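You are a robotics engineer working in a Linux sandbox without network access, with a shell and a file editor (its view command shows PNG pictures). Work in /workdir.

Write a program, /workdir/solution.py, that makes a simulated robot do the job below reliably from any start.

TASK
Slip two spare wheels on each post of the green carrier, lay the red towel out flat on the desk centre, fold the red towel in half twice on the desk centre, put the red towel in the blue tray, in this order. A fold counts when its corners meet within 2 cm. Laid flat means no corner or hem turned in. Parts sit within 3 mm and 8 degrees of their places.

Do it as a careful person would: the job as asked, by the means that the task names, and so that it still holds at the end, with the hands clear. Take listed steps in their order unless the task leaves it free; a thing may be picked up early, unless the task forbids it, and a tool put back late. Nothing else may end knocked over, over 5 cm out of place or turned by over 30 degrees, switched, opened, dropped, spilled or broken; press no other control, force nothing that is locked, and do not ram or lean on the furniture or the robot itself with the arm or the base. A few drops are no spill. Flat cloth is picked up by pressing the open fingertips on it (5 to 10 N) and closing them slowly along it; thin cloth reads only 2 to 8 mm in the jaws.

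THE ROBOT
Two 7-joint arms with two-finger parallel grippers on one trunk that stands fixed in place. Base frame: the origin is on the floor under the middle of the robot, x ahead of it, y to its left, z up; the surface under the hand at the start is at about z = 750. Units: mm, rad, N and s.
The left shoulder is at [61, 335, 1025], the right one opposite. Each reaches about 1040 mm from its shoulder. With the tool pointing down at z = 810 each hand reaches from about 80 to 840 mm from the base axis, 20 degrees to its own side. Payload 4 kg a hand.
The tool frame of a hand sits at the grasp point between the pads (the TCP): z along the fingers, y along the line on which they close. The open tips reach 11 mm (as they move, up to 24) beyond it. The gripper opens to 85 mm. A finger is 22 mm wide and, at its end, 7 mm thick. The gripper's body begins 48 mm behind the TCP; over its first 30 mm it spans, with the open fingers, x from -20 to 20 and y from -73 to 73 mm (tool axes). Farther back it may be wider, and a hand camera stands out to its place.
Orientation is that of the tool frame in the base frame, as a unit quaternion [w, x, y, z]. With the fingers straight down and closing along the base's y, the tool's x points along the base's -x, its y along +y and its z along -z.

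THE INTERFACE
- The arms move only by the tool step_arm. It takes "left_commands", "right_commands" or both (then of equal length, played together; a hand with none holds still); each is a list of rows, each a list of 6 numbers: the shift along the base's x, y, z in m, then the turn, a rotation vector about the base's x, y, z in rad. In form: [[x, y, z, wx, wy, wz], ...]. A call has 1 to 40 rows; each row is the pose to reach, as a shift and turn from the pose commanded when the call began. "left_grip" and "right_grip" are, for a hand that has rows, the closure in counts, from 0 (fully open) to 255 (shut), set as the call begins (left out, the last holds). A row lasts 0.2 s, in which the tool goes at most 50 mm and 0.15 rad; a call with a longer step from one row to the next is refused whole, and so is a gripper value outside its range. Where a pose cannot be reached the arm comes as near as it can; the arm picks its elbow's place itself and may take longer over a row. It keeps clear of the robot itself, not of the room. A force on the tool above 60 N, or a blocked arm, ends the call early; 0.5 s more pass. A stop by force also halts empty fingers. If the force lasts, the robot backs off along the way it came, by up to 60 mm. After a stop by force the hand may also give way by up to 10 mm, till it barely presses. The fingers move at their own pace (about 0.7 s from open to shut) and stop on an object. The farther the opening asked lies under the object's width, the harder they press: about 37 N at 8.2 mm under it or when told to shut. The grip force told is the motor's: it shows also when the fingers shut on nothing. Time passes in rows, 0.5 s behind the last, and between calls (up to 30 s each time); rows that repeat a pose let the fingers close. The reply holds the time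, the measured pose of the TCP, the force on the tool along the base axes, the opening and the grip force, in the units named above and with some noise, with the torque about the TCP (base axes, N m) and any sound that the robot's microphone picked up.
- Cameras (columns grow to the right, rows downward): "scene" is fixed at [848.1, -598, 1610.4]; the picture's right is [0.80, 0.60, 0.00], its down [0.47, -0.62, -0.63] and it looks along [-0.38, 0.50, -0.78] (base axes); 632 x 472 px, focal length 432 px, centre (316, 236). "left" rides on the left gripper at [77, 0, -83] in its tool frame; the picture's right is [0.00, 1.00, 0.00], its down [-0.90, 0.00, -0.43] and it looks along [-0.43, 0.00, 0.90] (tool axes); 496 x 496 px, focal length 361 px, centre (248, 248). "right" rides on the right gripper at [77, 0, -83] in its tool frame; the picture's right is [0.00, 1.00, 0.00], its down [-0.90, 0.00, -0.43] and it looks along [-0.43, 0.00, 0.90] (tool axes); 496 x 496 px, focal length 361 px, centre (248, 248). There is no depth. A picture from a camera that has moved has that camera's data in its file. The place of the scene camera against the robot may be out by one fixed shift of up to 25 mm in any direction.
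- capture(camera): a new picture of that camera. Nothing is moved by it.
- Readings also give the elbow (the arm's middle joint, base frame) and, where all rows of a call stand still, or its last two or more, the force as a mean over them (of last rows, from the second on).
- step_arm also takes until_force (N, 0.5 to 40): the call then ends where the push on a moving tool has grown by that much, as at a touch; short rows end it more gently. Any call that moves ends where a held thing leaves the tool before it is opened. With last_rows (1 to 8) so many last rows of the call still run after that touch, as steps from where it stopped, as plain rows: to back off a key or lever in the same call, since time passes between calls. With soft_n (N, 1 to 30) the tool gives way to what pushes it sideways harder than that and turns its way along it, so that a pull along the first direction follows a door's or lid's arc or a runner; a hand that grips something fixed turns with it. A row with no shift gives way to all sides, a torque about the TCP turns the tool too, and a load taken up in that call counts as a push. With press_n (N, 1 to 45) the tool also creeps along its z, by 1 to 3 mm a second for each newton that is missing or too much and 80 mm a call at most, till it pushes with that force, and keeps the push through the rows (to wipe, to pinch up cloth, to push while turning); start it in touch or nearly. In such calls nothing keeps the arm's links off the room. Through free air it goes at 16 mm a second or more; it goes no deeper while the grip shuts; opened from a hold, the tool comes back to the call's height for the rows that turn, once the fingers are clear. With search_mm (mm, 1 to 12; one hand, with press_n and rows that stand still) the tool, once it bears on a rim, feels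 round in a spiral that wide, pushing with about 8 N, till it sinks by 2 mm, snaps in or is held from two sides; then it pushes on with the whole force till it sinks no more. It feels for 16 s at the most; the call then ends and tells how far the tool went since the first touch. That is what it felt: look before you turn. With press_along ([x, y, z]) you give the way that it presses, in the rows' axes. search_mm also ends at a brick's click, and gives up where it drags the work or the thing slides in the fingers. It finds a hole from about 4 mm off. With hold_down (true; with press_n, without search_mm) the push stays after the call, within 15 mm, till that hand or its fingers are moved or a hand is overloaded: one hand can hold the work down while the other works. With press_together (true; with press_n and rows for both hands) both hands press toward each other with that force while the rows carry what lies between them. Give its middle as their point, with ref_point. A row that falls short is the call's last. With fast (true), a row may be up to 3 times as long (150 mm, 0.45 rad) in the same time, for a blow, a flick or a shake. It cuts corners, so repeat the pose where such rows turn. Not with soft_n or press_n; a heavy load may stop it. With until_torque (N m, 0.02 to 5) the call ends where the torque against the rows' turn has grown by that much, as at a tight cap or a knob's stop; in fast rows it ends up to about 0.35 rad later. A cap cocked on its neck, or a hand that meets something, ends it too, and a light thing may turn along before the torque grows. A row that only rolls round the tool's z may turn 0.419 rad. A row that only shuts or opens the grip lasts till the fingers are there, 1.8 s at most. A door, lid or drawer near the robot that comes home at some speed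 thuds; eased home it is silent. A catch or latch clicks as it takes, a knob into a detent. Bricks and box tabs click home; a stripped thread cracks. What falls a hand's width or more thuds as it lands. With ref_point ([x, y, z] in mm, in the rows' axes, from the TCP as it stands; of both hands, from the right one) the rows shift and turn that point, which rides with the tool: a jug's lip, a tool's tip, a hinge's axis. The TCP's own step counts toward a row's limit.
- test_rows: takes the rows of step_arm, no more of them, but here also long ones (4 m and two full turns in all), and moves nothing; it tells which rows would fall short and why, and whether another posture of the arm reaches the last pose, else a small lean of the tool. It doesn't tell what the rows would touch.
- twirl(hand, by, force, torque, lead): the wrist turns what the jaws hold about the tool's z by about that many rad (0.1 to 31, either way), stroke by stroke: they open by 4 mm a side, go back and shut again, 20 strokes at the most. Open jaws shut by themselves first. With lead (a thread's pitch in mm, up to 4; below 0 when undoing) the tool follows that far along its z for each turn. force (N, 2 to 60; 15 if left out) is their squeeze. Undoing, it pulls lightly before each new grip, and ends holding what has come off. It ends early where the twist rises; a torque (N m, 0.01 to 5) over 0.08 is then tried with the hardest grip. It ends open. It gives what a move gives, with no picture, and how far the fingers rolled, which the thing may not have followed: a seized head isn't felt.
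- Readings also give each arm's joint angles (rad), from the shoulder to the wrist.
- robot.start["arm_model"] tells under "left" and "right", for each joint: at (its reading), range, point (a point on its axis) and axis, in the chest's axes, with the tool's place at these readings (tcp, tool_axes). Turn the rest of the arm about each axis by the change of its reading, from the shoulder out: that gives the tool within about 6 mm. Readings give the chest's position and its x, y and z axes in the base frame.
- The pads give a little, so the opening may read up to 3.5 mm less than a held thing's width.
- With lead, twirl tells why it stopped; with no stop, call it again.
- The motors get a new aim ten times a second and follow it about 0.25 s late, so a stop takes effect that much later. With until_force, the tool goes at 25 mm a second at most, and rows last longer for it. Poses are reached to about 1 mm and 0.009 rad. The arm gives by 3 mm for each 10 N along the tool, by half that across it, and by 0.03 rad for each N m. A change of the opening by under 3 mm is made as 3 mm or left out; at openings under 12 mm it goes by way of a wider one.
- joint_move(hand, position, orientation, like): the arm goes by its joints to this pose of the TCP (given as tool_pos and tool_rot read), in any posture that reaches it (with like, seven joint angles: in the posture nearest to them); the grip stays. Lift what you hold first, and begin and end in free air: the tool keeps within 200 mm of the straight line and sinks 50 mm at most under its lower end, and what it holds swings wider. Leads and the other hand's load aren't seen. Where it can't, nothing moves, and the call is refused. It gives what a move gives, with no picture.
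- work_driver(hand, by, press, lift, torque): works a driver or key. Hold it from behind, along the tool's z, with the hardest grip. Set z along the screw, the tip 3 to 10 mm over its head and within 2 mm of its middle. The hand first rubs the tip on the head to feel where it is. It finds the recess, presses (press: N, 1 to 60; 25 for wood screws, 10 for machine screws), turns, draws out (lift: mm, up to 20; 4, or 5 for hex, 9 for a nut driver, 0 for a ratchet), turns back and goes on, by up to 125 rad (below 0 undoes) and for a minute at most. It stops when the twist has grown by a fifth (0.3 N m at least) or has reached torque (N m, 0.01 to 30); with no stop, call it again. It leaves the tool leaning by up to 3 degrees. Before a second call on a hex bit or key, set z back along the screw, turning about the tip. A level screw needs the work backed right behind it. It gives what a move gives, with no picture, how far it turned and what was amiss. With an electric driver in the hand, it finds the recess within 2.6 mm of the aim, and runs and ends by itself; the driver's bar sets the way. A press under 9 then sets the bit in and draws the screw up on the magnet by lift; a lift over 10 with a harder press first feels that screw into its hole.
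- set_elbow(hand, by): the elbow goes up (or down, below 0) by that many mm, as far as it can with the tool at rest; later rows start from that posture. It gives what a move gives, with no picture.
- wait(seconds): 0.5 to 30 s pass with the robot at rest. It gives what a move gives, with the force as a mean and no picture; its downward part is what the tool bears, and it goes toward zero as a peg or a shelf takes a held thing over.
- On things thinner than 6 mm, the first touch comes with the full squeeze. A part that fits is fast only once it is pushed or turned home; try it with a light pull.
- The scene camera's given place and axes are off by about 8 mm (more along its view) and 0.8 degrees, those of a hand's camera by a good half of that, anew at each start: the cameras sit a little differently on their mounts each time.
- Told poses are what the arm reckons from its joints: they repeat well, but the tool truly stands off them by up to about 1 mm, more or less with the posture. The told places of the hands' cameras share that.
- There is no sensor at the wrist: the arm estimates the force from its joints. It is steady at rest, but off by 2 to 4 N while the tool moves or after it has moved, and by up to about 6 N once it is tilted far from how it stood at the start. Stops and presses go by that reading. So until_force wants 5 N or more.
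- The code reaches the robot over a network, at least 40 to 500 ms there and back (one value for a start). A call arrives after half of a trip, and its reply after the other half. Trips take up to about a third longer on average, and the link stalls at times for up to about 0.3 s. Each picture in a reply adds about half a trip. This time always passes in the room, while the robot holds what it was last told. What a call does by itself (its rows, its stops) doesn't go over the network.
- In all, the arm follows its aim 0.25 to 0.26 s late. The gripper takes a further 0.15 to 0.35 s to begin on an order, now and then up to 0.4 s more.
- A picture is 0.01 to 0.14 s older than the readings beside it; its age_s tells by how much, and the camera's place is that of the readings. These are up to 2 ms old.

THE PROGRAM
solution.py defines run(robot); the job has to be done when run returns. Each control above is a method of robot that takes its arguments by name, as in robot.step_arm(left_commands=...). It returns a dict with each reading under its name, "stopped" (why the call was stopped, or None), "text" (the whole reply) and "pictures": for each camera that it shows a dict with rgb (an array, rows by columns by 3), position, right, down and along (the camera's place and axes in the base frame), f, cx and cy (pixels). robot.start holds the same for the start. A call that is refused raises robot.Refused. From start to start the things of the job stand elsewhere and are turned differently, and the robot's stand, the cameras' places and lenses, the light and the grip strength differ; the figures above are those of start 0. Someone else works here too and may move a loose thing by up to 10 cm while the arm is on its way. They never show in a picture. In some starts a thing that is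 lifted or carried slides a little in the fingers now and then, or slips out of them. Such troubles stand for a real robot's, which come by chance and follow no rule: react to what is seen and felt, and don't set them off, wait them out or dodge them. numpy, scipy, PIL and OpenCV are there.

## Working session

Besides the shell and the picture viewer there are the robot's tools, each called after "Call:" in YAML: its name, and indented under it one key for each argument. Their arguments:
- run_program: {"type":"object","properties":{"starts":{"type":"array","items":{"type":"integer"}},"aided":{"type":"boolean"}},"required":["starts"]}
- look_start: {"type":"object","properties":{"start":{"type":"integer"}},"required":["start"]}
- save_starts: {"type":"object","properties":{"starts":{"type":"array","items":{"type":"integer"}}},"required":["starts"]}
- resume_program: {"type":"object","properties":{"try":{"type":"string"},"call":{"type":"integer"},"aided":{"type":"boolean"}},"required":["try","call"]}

Start 0 reads:
clock: 0.0
left_tool_pos: [537.5, 77.0, 1027.8]
left_tool_rot: [-0.001, 0.0, 1.0, 0.001]
left_ft_force: [0.0, 0.0, 0.0]
left_moment: [0.0, 0.0, 0.0]
left_width: 85.2
left_gripper_force: 0.0
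left_joint angles: [0.251, 0.623, -0.468, 1.11, 0.269, 1.47, 2.473]
left_elbow: [296.9, 276.0, 1367.9]
right_tool_pos: [488.7, -436.1, 1032.8]
right_tool_rot: [0.001, 0.0, 1.0, -0.001]
right_ft_force: [0.0, 0.0, 0.0]
right_moment: [0.0, 0.0, 0.0]
right_width: 85.2
right_gripper_force: 0.0
right_joint angles: [0.435, 0.456, 1.044, 1.522, -0.396, 1.391, -2.508]
right_elbow: [236.0, -257.9, 1399.9]
chest position: [-0.2, -0.2, 1024.7]
chest axes: [[1.0, -0.0002, 0.0], [0.0002, 1.0, 0.0], [0.0, 0.0, 1.0]]
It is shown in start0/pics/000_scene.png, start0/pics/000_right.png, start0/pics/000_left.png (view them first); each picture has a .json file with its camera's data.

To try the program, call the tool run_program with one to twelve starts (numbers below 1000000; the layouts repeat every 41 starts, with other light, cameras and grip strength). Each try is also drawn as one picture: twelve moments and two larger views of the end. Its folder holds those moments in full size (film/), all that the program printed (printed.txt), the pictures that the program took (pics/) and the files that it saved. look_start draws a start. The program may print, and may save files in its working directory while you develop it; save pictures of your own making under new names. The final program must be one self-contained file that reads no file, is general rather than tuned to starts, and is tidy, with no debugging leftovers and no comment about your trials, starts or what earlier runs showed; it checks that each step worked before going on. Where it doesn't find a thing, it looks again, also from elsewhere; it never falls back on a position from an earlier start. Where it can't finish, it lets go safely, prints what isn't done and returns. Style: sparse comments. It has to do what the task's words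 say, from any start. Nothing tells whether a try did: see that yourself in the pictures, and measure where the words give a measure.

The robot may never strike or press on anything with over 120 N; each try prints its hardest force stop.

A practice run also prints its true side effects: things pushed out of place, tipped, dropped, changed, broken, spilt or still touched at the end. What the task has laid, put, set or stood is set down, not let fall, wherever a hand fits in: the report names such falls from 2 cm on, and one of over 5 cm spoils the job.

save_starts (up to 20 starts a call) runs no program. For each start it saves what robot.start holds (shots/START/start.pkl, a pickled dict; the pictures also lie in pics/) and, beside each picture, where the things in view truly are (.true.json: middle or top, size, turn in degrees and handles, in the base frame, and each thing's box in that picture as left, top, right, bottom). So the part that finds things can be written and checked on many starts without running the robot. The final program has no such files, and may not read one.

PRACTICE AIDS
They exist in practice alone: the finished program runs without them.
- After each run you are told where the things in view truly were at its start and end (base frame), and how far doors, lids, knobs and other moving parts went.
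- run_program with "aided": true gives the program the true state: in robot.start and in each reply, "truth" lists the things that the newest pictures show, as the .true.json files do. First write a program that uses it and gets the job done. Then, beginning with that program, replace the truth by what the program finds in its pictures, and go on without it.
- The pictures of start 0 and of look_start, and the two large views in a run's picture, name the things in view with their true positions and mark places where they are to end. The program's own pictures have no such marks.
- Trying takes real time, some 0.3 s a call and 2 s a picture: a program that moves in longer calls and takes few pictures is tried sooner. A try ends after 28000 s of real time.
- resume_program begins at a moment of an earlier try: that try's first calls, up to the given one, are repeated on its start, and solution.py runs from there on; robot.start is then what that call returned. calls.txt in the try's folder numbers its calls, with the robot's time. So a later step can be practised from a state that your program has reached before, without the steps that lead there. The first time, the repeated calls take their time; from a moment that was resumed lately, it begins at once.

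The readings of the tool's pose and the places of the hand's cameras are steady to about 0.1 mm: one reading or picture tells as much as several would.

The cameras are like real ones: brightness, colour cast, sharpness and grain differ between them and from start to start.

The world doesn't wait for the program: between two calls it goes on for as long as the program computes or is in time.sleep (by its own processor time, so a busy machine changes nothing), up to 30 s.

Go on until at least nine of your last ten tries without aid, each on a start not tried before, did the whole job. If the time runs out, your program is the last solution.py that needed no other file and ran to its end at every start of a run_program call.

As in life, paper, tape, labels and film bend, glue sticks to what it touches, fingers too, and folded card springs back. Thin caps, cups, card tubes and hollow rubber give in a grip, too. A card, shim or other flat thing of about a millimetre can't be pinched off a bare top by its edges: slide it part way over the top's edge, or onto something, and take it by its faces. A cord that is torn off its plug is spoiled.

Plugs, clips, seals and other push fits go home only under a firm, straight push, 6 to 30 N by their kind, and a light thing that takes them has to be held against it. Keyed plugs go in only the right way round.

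```bash
cd /workdir; ls -laR . | head -50; cat start0/pics/*.json; nproc; free -g; python3 -V; pip list 2>/dev/null
```

```text
.:
total 16
drwxr-xr-x  4 agent agent 4096 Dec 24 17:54 .
drwxr-xr-x 22 root  root  4096 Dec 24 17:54 ..
drwxr-xr-x  2 agent agent 4096 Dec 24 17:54 pics
drwxr-xr-x  3 agent agent 4096 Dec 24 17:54 start0

./pics:
total 8
drwxr-xr-x 2 agent agent 4096 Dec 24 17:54 .
drwxr-xr-x 4 agent agent 4096 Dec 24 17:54 ..

./start0:
total 12
drwxr-xr-x 3 agent agent 4096 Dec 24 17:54 .
drwxr-xr-x 4 agent agent 4096 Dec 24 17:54 ..
drwxr-xr-x 2 agent agent 4096 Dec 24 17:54 pics

./start0/pics:
total 1264
drwxr-xr-x 2 agent agent   4096 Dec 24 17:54 .
drwxr-xr-x 3 agent agent   4096 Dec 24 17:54 ..
-rw-r--r-- 1 agent agent    190 Jan  1  1970 000_left.json
-rw-r--r-- 1 agent agent 341277 Jan  1  1970 000_left.png
-rw-r--r-- 1 agent agent    196 Jan  1  1970 000_right.json
-rw-r--r-- 1 agent agent 388253 Jan  1  1970 000_right.png
-rw-r--r-- 1 agent agent    194 Jan  1  1970 000_scene.json
-rw-r--r-- 1 agent agent 538237 Jan  1  1970 000_scene.png
{"position": [461.4, 76.1, 1110.9], "right": [0.0015, 1.0, 0.0021], "down": [0.9033, -0.0023, 0.429], "along": [0.429, 0.0013, -0.9033], "f": 360.6, "cx": 248.0, "cy": 248.0, "age_s": 0.024}{"position": [411.8, -436.4, 1117.0], "right": [0.0017, 1.0, -0.0005], "down": [0.9023, -0.0014, 0.4311], "along": [0.4311, -0.0013, -0.9023], "f": 360.6, "cx": 248.0, "cy": 248.0, "age_s": 0.049}{"position": [848.1, -598.0, 1610.4], "right": [0.7976, 0.6032, 0.0], "down": [0.468, -0.6188, -0.631], "along": [-0.3806, 0.5033, -0.7758], "f": 431.6, "cx": 316.0, "cy": 236.0, "age_s": 0.105}2
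               total        used        free      shared  buff/cache   available
Mem:               3           0           3           0           0           3
Swap:              0           0           0
Python 3.13.15
```

View /workdir/start0/pics/000_scene.png

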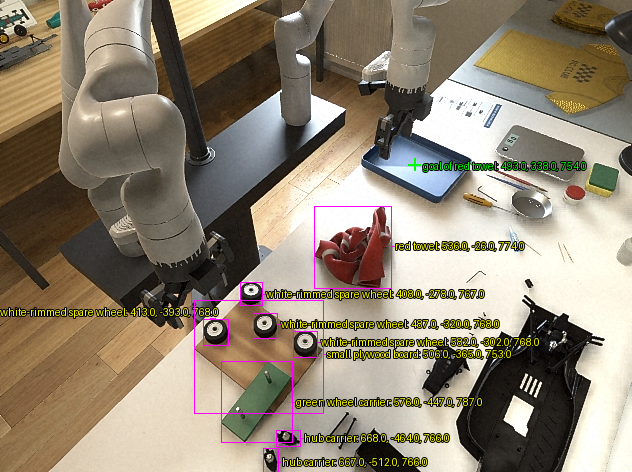

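View /workdir/start0/pics/000_right.png

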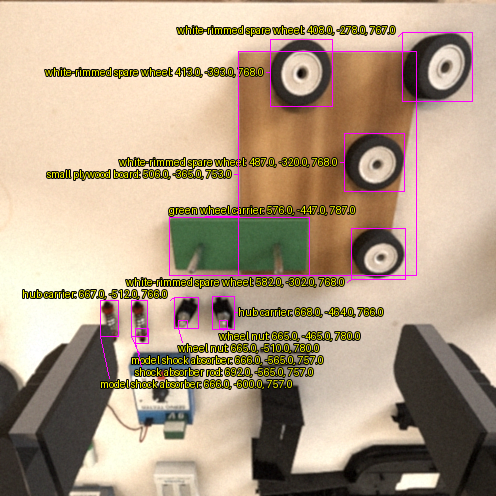

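View /workdir/start0/pics/000_left.png

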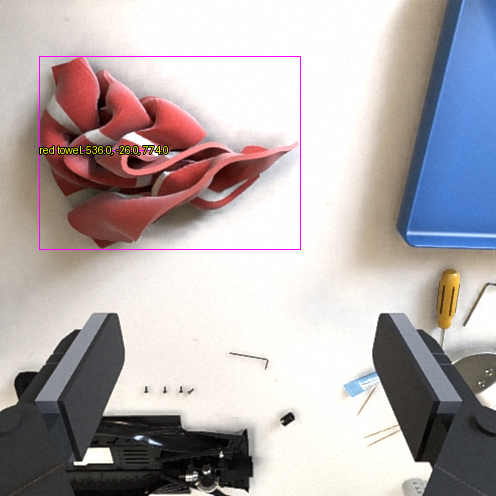

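Call:
save_starts:
  starts: [0,1,2,3,4,5,6,7,8,9,10,11,12,13,14,15,16,17,18,19]

```text
shots/0: start.pkl, pics/000_scene.true.json, pics/000_right.true.json, pics/000_left.true.json
shots/1: start.pkl, pics/000_scene.true.json, pics/000_right.true.json, pics/000_left.true.json
shots/2: start.pkl, pics/000_scene.true.json, pics/000_right.true.json, pics/000_left.true.json
shots/3: start.pkl, pics/000_scene.true.json, pics/000_right.true.json, pics/000_left.true.json
shots/4: start.pkl, pics/000_scene.true.json, pics/000_right.true.json, pics/000_left.true.json
shots/5: start.pkl, pics/000_scene.true.json, pics/000_right.true.json, pics/000_left.true.json
shots/6: start.pkl, pics/000_scene.true.json, pics/000_right.true.json, pics/000_left.true.json
shots/7: start.pkl, pics/000_scene.true.json, pics/000_right.true.json, pics/000_left.true.json
shots/8: start.pkl, pics/000_scene.true.json, pics/000_right.true.json, pics/000_left.true.json
shots/9: start.pkl, pics/000_scene.true.json, pics/000_right.true.json, pics/000_left.true.json
shots/10: start.pkl, pics/000_scene.true.json, pics/000_right.true.json, pics/000_left.true.json
shots/11: start.pkl, pics/000_scene.true.json, pics/000_right.true.json, pics/000_left.true.json
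shots/12: start.pkl, pics/000_scene.true.json, pics/000_right.true.json, pics/000_left.true.json
shots/13: start.pkl, pics/000_scene.true.json, pics/000_right.true.json, pics/000_left.true.json
shots/14: start.pkl, pics/000_scene.true.json, pics/000_right.true.json, pics/000_left.true.json
shots/15: start.pkl, pics/000_scene.true.json, pics/000_right.true.json, pics/000_left.true.json
shots/16: start.pkl, pics/000_scene.true.json, pics/000_right.true.json, pics/000_left.true.json
shots/17: start.pkl, pics/000_scene.true.json, pics/000_right.true.json, pics/000_left.true.json
shots/18: start.pkl, pics/000_scene.true.json, pics/000_right.true.json, pics/000_left.true.json
shots/19: start.pkl, pics/000_scene.true.json, pics/000_right.true.json, pics/000_left.true.json
```

Call:
look_start:
  start: 1

```text
clock: 0.0
left_tool_pos: [431.4, 158.6, 1075.9]
left_tool_rot: [0.0, -0.001, 1.0, -0.001]
left_ft_force: [0.0, 0.0, 0.0]
left_moment: [0.0, 0.0, 0.0]
left_width: 85.2
left_gripper_force: 0.0
left_joint angles: [0.04, 0.278, -0.524, 1.477, 0.136, 1.424, 2.574]
left_elbow: [173.2, 332.0, 1430.0]
right_tool_pos: [502.9, -206.3, 1053.9]
right_tool_rot: [0.0, 0.0, 1.0, 0.0]
right_ft_force: [0.0, 0.0, 0.0]
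right_moment: [0.0, 0.0, 0.0]
right_width: 85.2
right_gripper_force: 0.0
right_joint angles: [-0.229, 0.478, -0.813, 1.36, 0.344, 1.445, 2.571]
right_elbow: [243.1, -380.2, 1400.0]
chest position: [0.1, -0.0, 1024.8]
chest axes: [[1.0, 0.0, 0.0], [0.0, 1.0, 0.0], [0.0, 0.0, 1.0]]
pictures: runs/002_start1/pics/000_scene.png, runs/002_start1/pics/000_right.png, runs/002_start1/pics/000_left.png
```

```bash
cd /workdir; ls shots/0 shots/0/pics; cat shots/0/pics/*.true.json; python3 -c "
import pickle
d=pickle.load(open('shots/0/start.pkl','rb'))
for k,v in d.items():
    if k=='pictures':
        for c,p in v.items(): print(c,{a:(b if a!='rgb' else b.shape) for a,b in p.items()})
    else: print(k,':',v)
"; python3 -c "
import numpy, scipy, cv2, PIL; print(numpy.__version__, scipy.__version__, cv2.__version__, PIL.__version__)
import importlib
for m in ['matplotlib','sklearn','skimage','torch','numba','mujoco']:
    try: importlib.import_module(m); print(m,'ok')
    except Exception as e: print(m,'no')
"; which gcc g++ cc
```

```text
shots/0:
pics
start.pkl

shots/0/pics:
000_left.json
000_left.png
000_left.true.json
000_right.json
000_right.png
000_right.true.json
000_scene.json
000_scene.png
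000_scene.true.json
{"time_s": 0.0, "things": [{"name": "green wheel carrier", "centre": [576.0, -447.0, 787.0], "size": [144.0, 60.0, 66.0], "yaw": -88.0, "tilt": 3, "foot_top_z": [750.0, 824.0]}, {"name": "white-rimmed spare wheel", "centre": [487.0, -320.0, 768.0], "size": [50.0, 50.0, 24.0], "yaw": 13.0, "tilt": 0, "foot_top_z": [756.0, 780.0]}, {"name": "white-rimmed spare wheel", "centre": [413.0, -393.0, 768.0], "size": [50.0, 50.0, 24.0], "yaw": -94.0, "tilt": 0, "foot_top_z": [756.0, 780.0]}, {"name": "white-rimmed spare wheel", "centre": [582.0, -302.0, 768.0], "size": [50.0, 50.0, 24.0], "yaw": 36.0, "tilt": 0, "foot_top_z": [756.0, 780.0]}, {"name": "white-rimmed spare wheel", "centre": [408.0, -278.0, 767.0], "size": [50.0, 50.0, 24.0], "yaw": -23.0, "tilt": 13, "foot_top_z": [748.0, 785.0]}, {"name": "red towel", "centre": [536.0, -26.0, 774.0], "corners": [[579.0, 49.0, 769.0], [516.0, 122.0, 770.0], [453.0, -100.0, 753.0], [604.0, -101.0, 753.0]], "top_z": 836.0, "own_corners": [[529.0, 13.0, 753.0], [453.0, -100.0, 753.0], [625.0, -52.0, 755.0], [516.0, 122.0, 770.0]], "lies_open": 0.23, "box": [39, 56, 300, 249]}, {"name": "desk centre", "top": [565.0, -40.0, 750.0], "size": [470.0, 390.0], "yaw": -90.0}, {"name": "pit tray", "top": [493.0, 338.0, 754.0], "size": [194.0, 254.0], "yaw": -92.0}, {"name": "small plywood board", "centre": [506.0, -365.0, 753.0], "size": [160.0, 220.0, 6.0], "yaw": -90.0, "tilt": 0, "foot_top_z": [750.0, 756.0]}, {"name": "wheel nut", "centre": [665.0, -465.0, 780.0], "size": [8.0, 9.0, 5.0], "yaw": -70.0, "tilt": 0, "foot_top_z": [777.0, 782.0]}, {"name": "wheel nut", "centre": [665.0, -510.0, 780.0], "size": [8.0, 9.0, 5.0], "yaw": -120.0, "tilt": 0, "foot_top_z": [777.0, 782.0]}, {"name": "hub carrier", "centre": [668.0,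 -464.0, 766.0], "size": [20.0, 46.0, 33.0], "yaw": -70.0, "tilt": 0, "foot_top_z": [750.0, 783.0]}, {"name": "hub carrier", "centre": [667.0, -512.0, 766.0], "size": [20.0, 46.0, 33.0], "yaw": -120.0, "tilt": 0, "foot_top_z": [750.0, 783.0]}, {"name": "model shock absorber", "centre": [666.0, -565.0, 757.0], "size": [14.0, 35.0, 14.0], "yaw": -90.0, "tilt": 0, "foot_top_z": [750.0, 764.0]}, {"name": "shock absorber rod", "centre": [692.0, -565.0, 757.0], "handles": [[708.0, -565.0, 757.0]], "moves": "slides", "axis": [-1.0, 0.0, 0.0], "now": -0.0, "shut_open": [0.0, 11.0]}, {"name": "model shock absorber", "centre": [666.0, -600.0, 757.0], "size": [14.0, 35.0, 14.0], "yaw": -90.0, "tilt": 0, "foot_top_z": [750.0, 764.0]}]}{"time_s": 0.0, "things": [{"name": "green wheel carrier", "centre": [576.0, -447.0, 787.0], "size": [144.0, 60.0, 66.0], "yaw": -88.0, "tilt": 3, "foot_top_z": [750.0, 824.0], "box": [169, 217, 309, 275]}, {"name": "white-rimmed spare wheel", "centre": [487.0, -320.0, 768.0], "size": [50.0, 50.0, 24.0], "yaw": 13.0, "tilt": 0, "foot_top_z": [756.0, 780.0], "box": [344, 133, 404, 191]}, {"name": "white-rimmed spare wheel", "centre": [413.0, -393.0, 768.0], "size": [50.0, 50.0, 24.0], "yaw": -94.0, "tilt": 0, "foot_top_z": [756.0, 780.0], "box": [270, 39, 332, 106]}, {"name": "white-rimmed spare wheel", "centre": [582.0, -302.0, 768.0], "size": [50.0, 50.0, 24.0], "yaw": 36.0, "tilt": 0, "foot_top_z": [756.0, 780.0], "box": [351, 228, 405, 279]}, {"name": "white-rimmed spare wheel", "centre": [408.0, -278.0, 767.0], "size": [50.0, 50.0, 24.0], "yaw": -23.0, "tilt": 13, "foot_top_z": [748.0, 785.0], "box": [402, 32, 472, 101]}, {"name": "red towel", "centre": [536.0, -26.0, 774.0], "corners": [[579.0, 49.0, 769.0], [516.0, 122.0, 770.0], [453.0, -100.0,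 753.0], [604.0, -101.0, 753.0]], "top_z": 836.0, "own_corners": [[529.0, 13.0, 753.0], [453.0, -100.0, 753.0], [625.0, -52.0, 755.0], [516.0, 122.0, 770.0]], "lies_open": 0.23}, {"name": "desk centre", "top": [565.0, -40.0, 750.0], "size": [470.0, 390.0], "yaw": -90.0}, {"name": "pit tray", "top": [493.0, 338.0, 754.0], "size": [194.0, 254.0], "yaw": -92.0}, {"name": "small plywood board", "centre": [506.0, -365.0, 753.0], "size": [160.0, 220.0, 6.0], "yaw": -90.0, "tilt": 0, "foot_top_z": [750.0, 756.0], "box": [238, 51, 416, 275]}, {"name": "wheel nut", "centre": [665.0, -465.0, 780.0], "size": [8.0, 9.0, 5.0], "yaw": -70.0, "tilt": 0, "foot_top_z": [777.0, 782.0], "box": [219, 320, 227, 328]}, {"name": "wheel nut", "centre": [665.0, -510.0, 780.0], "size": [8.0, 9.0, 5.0], "yaw": -120.0, "tilt": 0, "foot_top_z": [777.0, 782.0], "box": [178, 320, 187, 328]}, {"name": "hub carrier", "centre": [668.0, -464.0, 766.0], "size": [20.0, 46.0, 33.0], "yaw": -70.0, "tilt": 0, "foot_top_z": [750.0, 783.0], "box": [212, 296, 234, 329]}, {"name": "hub carrier", "centre": [667.0, -512.0, 766.0], "size": [20.0, 46.0, 33.0], "yaw": -120.0, "tilt": 0, "foot_top_z": [750.0, 783.0], "box": [174, 297, 198, 328]}, {"name": "model shock absorber", "centre": [666.0, -565.0, 757.0], "size": [14.0, 35.0, 14.0], "yaw": -90.0, "tilt": 0, "foot_top_z": [750.0, 764.0], "box": [131, 300, 147, 336]}, {"name": "shock absorber rod", "centre": [692.0, -565.0, 757.0], "handles": [[708.0, -565.0, 757.0]], "moves": "slides", "axis": [-1.0, 0.0, 0.0], "now": -0.0, "shut_open": [0.0, 11.0], "box": [135, 328, 148, 343]}, {"name": "model shock absorber", "centre": [666.0, -600.0, 757.0], "size": [14.0, 35.0, 14.0], "yaw": -90.0, "tilt": 0, "foot_top_z": [750.0, 764.0], "box": [100, 300, 118, 336]}]}{"time_s":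 0.0, "things": [{"name": "green wheel carrier", "centre": [576.0, -447.0, 787.0], "size": [144.0, 60.0, 66.0], "yaw": -88.0, "tilt": 3, "foot_top_z": [750.0, 824.0], "box": [221, 361, 292, 442]}, {"name": "white-rimmed spare wheel", "centre": [487.0, -320.0, 768.0], "size": [50.0, 50.0, 24.0], "yaw": 13.0, "tilt": 0, "foot_top_z": [756.0, 780.0], "box": [253, 313, 277, 338]}, {"name": "white-rimmed spare wheel", "centre": [413.0, -393.0, 768.0], "size": [50.0, 50.0, 24.0], "yaw": -94.0, "tilt": 0, "foot_top_z": [756.0, 780.0], "box": [203, 319, 228, 345]}, {"name": "white-rimmed spare wheel", "centre": [582.0, -302.0, 768.0], "size": [50.0, 50.0, 24.0], "yaw": 36.0, "tilt": 0, "foot_top_z": [756.0, 780.0], "box": [293, 331, 317, 357]}, {"name": "white-rimmed spare wheel", "centre": [408.0, -278.0, 767.0], "size": [50.0, 50.0, 24.0], "yaw": -23.0, "tilt": 13, "foot_top_z": [748.0, 785.0], "box": [240, 282, 262, 305]}, {"name": "red towel", "centre": [536.0, -26.0, 774.0], "corners": [[579.0, 49.0, 769.0], [516.0, 122.0, 770.0], [453.0, -100.0, 753.0], [604.0, -101.0, 753.0]], "top_z": 836.0, "own_corners": [[529.0, 13.0, 753.0], [453.0, -100.0, 753.0], [625.0, -52.0, 755.0], [516.0, 122.0, 770.0]], "lies_open": 0.23, "box": [314, 206, 391, 288]}, {"name": "desk centre", "top": [565.0, -40.0, 750.0], "size": [470.0, 390.0], "yaw": -90.0}, {"name": "pit tray", "top": [493.0, 338.0, 754.0], "size": [194.0, 254.0], "yaw": -92.0}, {"name": "small plywood board", "centre": [506.0, -365.0, 753.0], "size": [160.0, 220.0, 6.0], "yaw": -90.0, "tilt": 0, "foot_top_z": [750.0, 756.0], "box": [194, 300, 323, 413]}, {"name": "wheel nut", "centre": [665.0, -465.0, 780.0], "size": [8.0, 9.0, 5.0], "yaw": -70.0, "tilt": 0, "foot_top_z": [777.0, 782.0]}, {"name": "wheel nut", "centre": [665.0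, -510.0, 780.0], "size": [8.0, 9.0, 5.0], "yaw": -120.0, "tilt": 0, "foot_top_z": [777.0, 782.0]}, {"name": "hub carrier", "centre": [668.0, -464.0, 766.0], "size": [20.0, 46.0, 33.0], "yaw": -70.0, "tilt": 0, "foot_top_z": [750.0, 783.0], "box": [276, 430, 300, 446]}, {"name": "hub carrier", "centre": [667.0, -512.0, 766.0], "size": [20.0, 46.0, 33.0], "yaw": -120.0, "tilt": 0, "foot_top_z": [750.0, 783.0], "box": [263, 448, 278, 472]}, {"name": "model shock absorber", "centre": [666.0, -565.0, 757.0], "size": [14.0, 35.0, 14.0], "yaw": -90.0, "tilt": 0, "foot_top_z": [750.0, 764.0]}, {"name": "shock absorber rod", "centre": [692.0, -565.0, 757.0], "handles": [[708.0, -565.0, 757.0]], "moves": "slides", "axis": [-1.0, 0.0, 0.0], "now": -0.0, "shut_open": [0.0, 11.0]}, {"name": "model shock absorber", "centre": [666.0, -600.0, 757.0], "size": [14.0, 35.0, 14.0], "yaw": -90.0, "tilt": 0, "foot_top_z": [750.0, 764.0]}]}stopped : None
text : clock: 0.0
left_tool_pos: [537.5, 77.0, 1027.8]
left_tool_rot: [-0.001, 0.0, 1.0, 0.001]
left_ft_force: [0.0, 0.0, 0.0]
left_moment: [0.0, 0.0, 0.0]
left_width: 85.2
left_gripper_force: 0.0
left_joint angles: [0.251, 0.623, -0.468, 1.11, 0.269, 1.47, 2.473]
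left_elbow: [296.9, 276.0, 1367.9]
right_tool_pos: [488.7, -436.1, 1032.8]
right_tool_rot: [0.001, 0.0, 1.0, -0.001]
right_ft_force: [0.0, 0.0, 0.0]
right_moment: [0.0, 0.0, 0.0]
right_width: 85.2
right_gripper_force: 0.0
right_joint angles: [0.435, 0.456, 1.044, 1.522, -0.396, 1.391, -2.508]
right_elbow: [236.0, -257.9, 1399.9]
chest position: [-0.2, -0.2, 1024.7]
chest axes: [[1.0, -0.0002, 0.0], [0.0002, 1.0, 0.0], [0.0, 0.0, 1.0]]
clock : 0.0
left_tool_pos : [537.5, 77.0, 1027.8]
left_tool_rot : [-0.001, 0.0, 1.0, 0.001]
left_ft_force : [0.0, 0.0, 0.0]
left_moment : [0.0, 0.0, 0.0]
left_width : 85.2
left_gripper_force : 0.0
left_joint angles : [0.251, 0.623, -0.468, 1.11, 0.269, 1.47, 2.473]
left_elbow : [296.9, 276.0, 1367.9]
right_tool_pos : [488.7, -436.1, 1032.8]
right_tool_rot : [0.001, 0.0, 1.0, -0.001]
right_ft_force : [0.0, 0.0, 0.0]
right_moment : [0.0, 0.0, 0.0]
right_width : 85.2
right_gripper_force : 0.0
right_joint angles : [0.435, 0.456, 1.044, 1.522, -0.396, 1.391, -2.508]
right_elbow : [236.0, -257.9, 1399.9]
chest position : [-0.2, -0.2, 1024.7]
chest axes : [[1.0, -0.0002, 0.0], [0.0002, 1.0, 0.0], [0.0, 0.0, 1.0]]
scene {'position': array([ 848.1, -598. , 1610.4]), 'right': array([0.7976, 0.6032, 0.    ]), 'down': array([ 0.468 , -0.6188, -0.631 ]), 'along': array([-0.3806,  0.5033, -0.7758]), 'f': 431.6, 'cx': 316.0, 'cy': 236.0, 'age_s': 0.105, 'rgb': (472, 632, 3)}
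right {'position': array([ 411.8, -436.4, 1117. ]), 'right': array([ 1.7e-03,  1.0e+00, -5.0e-04]), 'down': array([ 0.9023, -0.0014,  0.4311]), 'along': array([ 0.4311, -0.0013, -0.9023]), 'f': 360.6, 'cx': 248.0, 'cy': 248.0, 'age_s': 0.049, 'rgb': (496, 496, 3)}
left {'position': array([ 461.4,   76.1, 1110.9]), 'right': array([0.0015, 1.    , 0.0021]), 'down': array([ 0.9033, -0.0023,  0.429 ]), 'along': array([ 0.429 ,  0.0013, -0.9033]), 'f': 360.6, 'cx': 248.0, 'cy': 248.0, 'age_s': 0.024, 'rgb': (496, 496, 3)}
arm_model : {'left': {'at': [0.2508, 0.62221, -0.46827, 1.10916, 0.26808, 1.46922, 2.47278], 'range': [[-3.05433, 3.05433], [-2.19911, 2.19911], [-3.05433, 3.05433], [0.03491, 2.53073], [-3.05433, 3.05433], [-2.04204, 2.04204], [-3.05433, 3.05433]], 'point': [[60.0, 330.0, -128.4], [61.3, 335.2, 0.0], [181.7, 311.0, 170.9], [296.8, 275.6, 343.6], [455.8, 142.1, 323.6], [538.3, 76.6, 312.6], [537.9, 76.8, 145.2]], 'axis': [[0.0, 0.0, -1.0], [0.2481, 0.9687, 0.0], [0.5647, -0.1446, 0.8126], [0.5767, 0.7735, -0.2631], [0.7802, -0.6169, -0.1038], [0.6203, 0.7844, 0.0004], [-0.0016, 0.0018, -1.0]], 'slides': [False, False, False, False, False, False, False], 'tcp': [537.7, 77.0, 3.1], 'tool_axes': [[-1.0, 0.0003, 0.0016], [0.0003, 1.0, 0.0018], [-0.0016, 0.0018, -1.0]]}, 'right': {'at': [0.43546, 0.45536, 1.04336, 1.5214, -0.39602, 1.39173, -2.50821], 'range': [[-3.05433, 3.05433], [-2.19911, 2.19911], [-3.05433, 3.05433], [0.03491, 2.53073], [-3.05433, 3.05433], [-2.04204, 2.04204], [-3.05433, 3.05433]], 'point': [[60.0, -330.0, -128.4], [62.3, -334.9, 0.0], [148.8, -301.6, 188.9], [235.8, -257.6, 375.5], [404.3, -374.1, 336.2], [488.4, -435.7, 317.5], [488.6, -435.8, 150.0]], 'axis': [[0.0, 0.0, 1.0], [-0.4218, 0.9067, 0.0], [-0.3987, -0.1855, -0.8981], [0.4914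, 0.7837, -0.38], [-0.793, 0.583, 0.1768], [0.5922, 0.8058, -0.0004], [-0.0009, 0.0011, 1.0]], 'slides': [False, False, False, False, False, False, False], 'tcp': [488.8, -435.9, 8.0], 'tool_axes': [[-1.0, 0.0004, -0.0009], [0.0004, 1.0, -0.0011], [0.0009, -0.0011, -1.0]]}}
2.3.5 1.16.1 4.12.0 12.3.0
matplotlib no
sklearn no
skimage no
torch no
numba no
mujoco okwhich: no gcc in (/usr/local/sbin:/usr/local/bin:/usr/sbin:/usr/bin:/sbin:/bin)
which: no g++ in (/usr/local/sbin:/usr/local/bin:/usr/sbin:/usr/bin:/sbin:/bin)
which: no cc in (/usr/local/sbin:/usr/local/bin:/usr/sbin:/usr/bin:/sbin:/bin)
```

View /workdir/runs/002_start1/pics/000_scene.png

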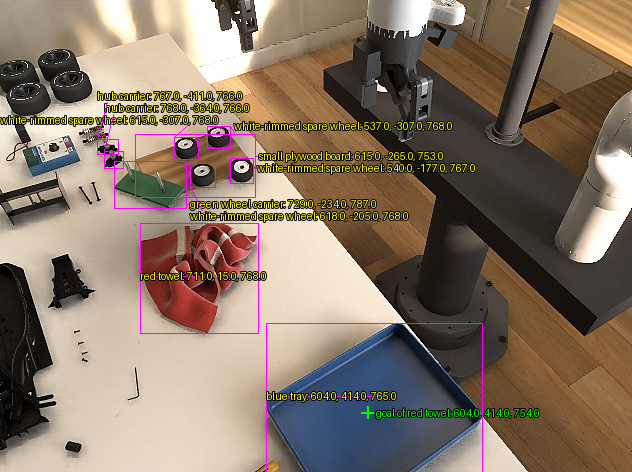

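Call:
save_starts:
  starts: [20,21,22,23,24,25,26,27,28,29,30,31,32,33,34,35,36,37,38,39]

```text
shots/20: start.pkl, pics/000_scene.true.json, pics/000_right.true.json, pics/000_left.true.json
shots/21: start.pkl, pics/000_scene.true.json, pics/000_right.true.json, pics/000_left.true.json
shots/22: start.pkl, pics/000_scene.true.json, pics/000_right.true.json, pics/000_left.true.json
shots/23: start.pkl, pics/000_scene.true.json, pics/000_right.true.json, pics/000_left.true.json
shots/24: start.pkl, pics/000_scene.true.json, pics/000_right.true.json, pics/000_left.true.json
shots/25: start.pkl, pics/000_scene.true.json, pics/000_right.true.json, pics/000_left.true.json
shots/26: start.pkl, pics/000_scene.true.json, pics/000_right.true.json, pics/000_left.true.json
shots/27: start.pkl, pics/000_scene.true.json, pics/000_right.true.json, pics/000_left.true.json
shots/28: start.pkl, pics/000_scene.true.json, pics/000_right.true.json, pics/000_left.true.json
shots/29: start.pkl, pics/000_scene.true.json, pics/000_right.true.json, pics/000_left.true.json
shots/30: start.pkl, pics/000_scene.true.json, pics/000_right.true.json, pics/000_left.true.json
shots/31: start.pkl, pics/000_scene.true.json, pics/000_right.true.json, pics/000_left.true.json
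shots/32: start.pkl, pics/000_scene.true.json, pics/000_right.true.json, pics/000_left.true.json
shots/33: start.pkl, pics/000_scene.true.json, pics/000_right.true.json, pics/000_left.true.json
shots/34: start.pkl, pics/000_scene.true.json, pics/000_right.true.json, pics/000_left.true.json
shots/35: start.pkl, pics/000_scene.true.json, pics/000_right.true.json, pics/000_left.true.json
shots/36: start.pkl, pics/000_scene.true.json, pics/000_right.true.json, pics/000_left.true.json
shots/37: start.pkl, pics/000_scene.true.json, pics/000_right.true.json, pics/000_left.true.json
shots/38: start.pkl, pics/000_scene.true.json, pics/000_right.true.json, pics/000_left.true.json
shots/39: start.pkl, pics/000_scene.true.json, pics/000_right.true.json, pics/000_left.true.json
```

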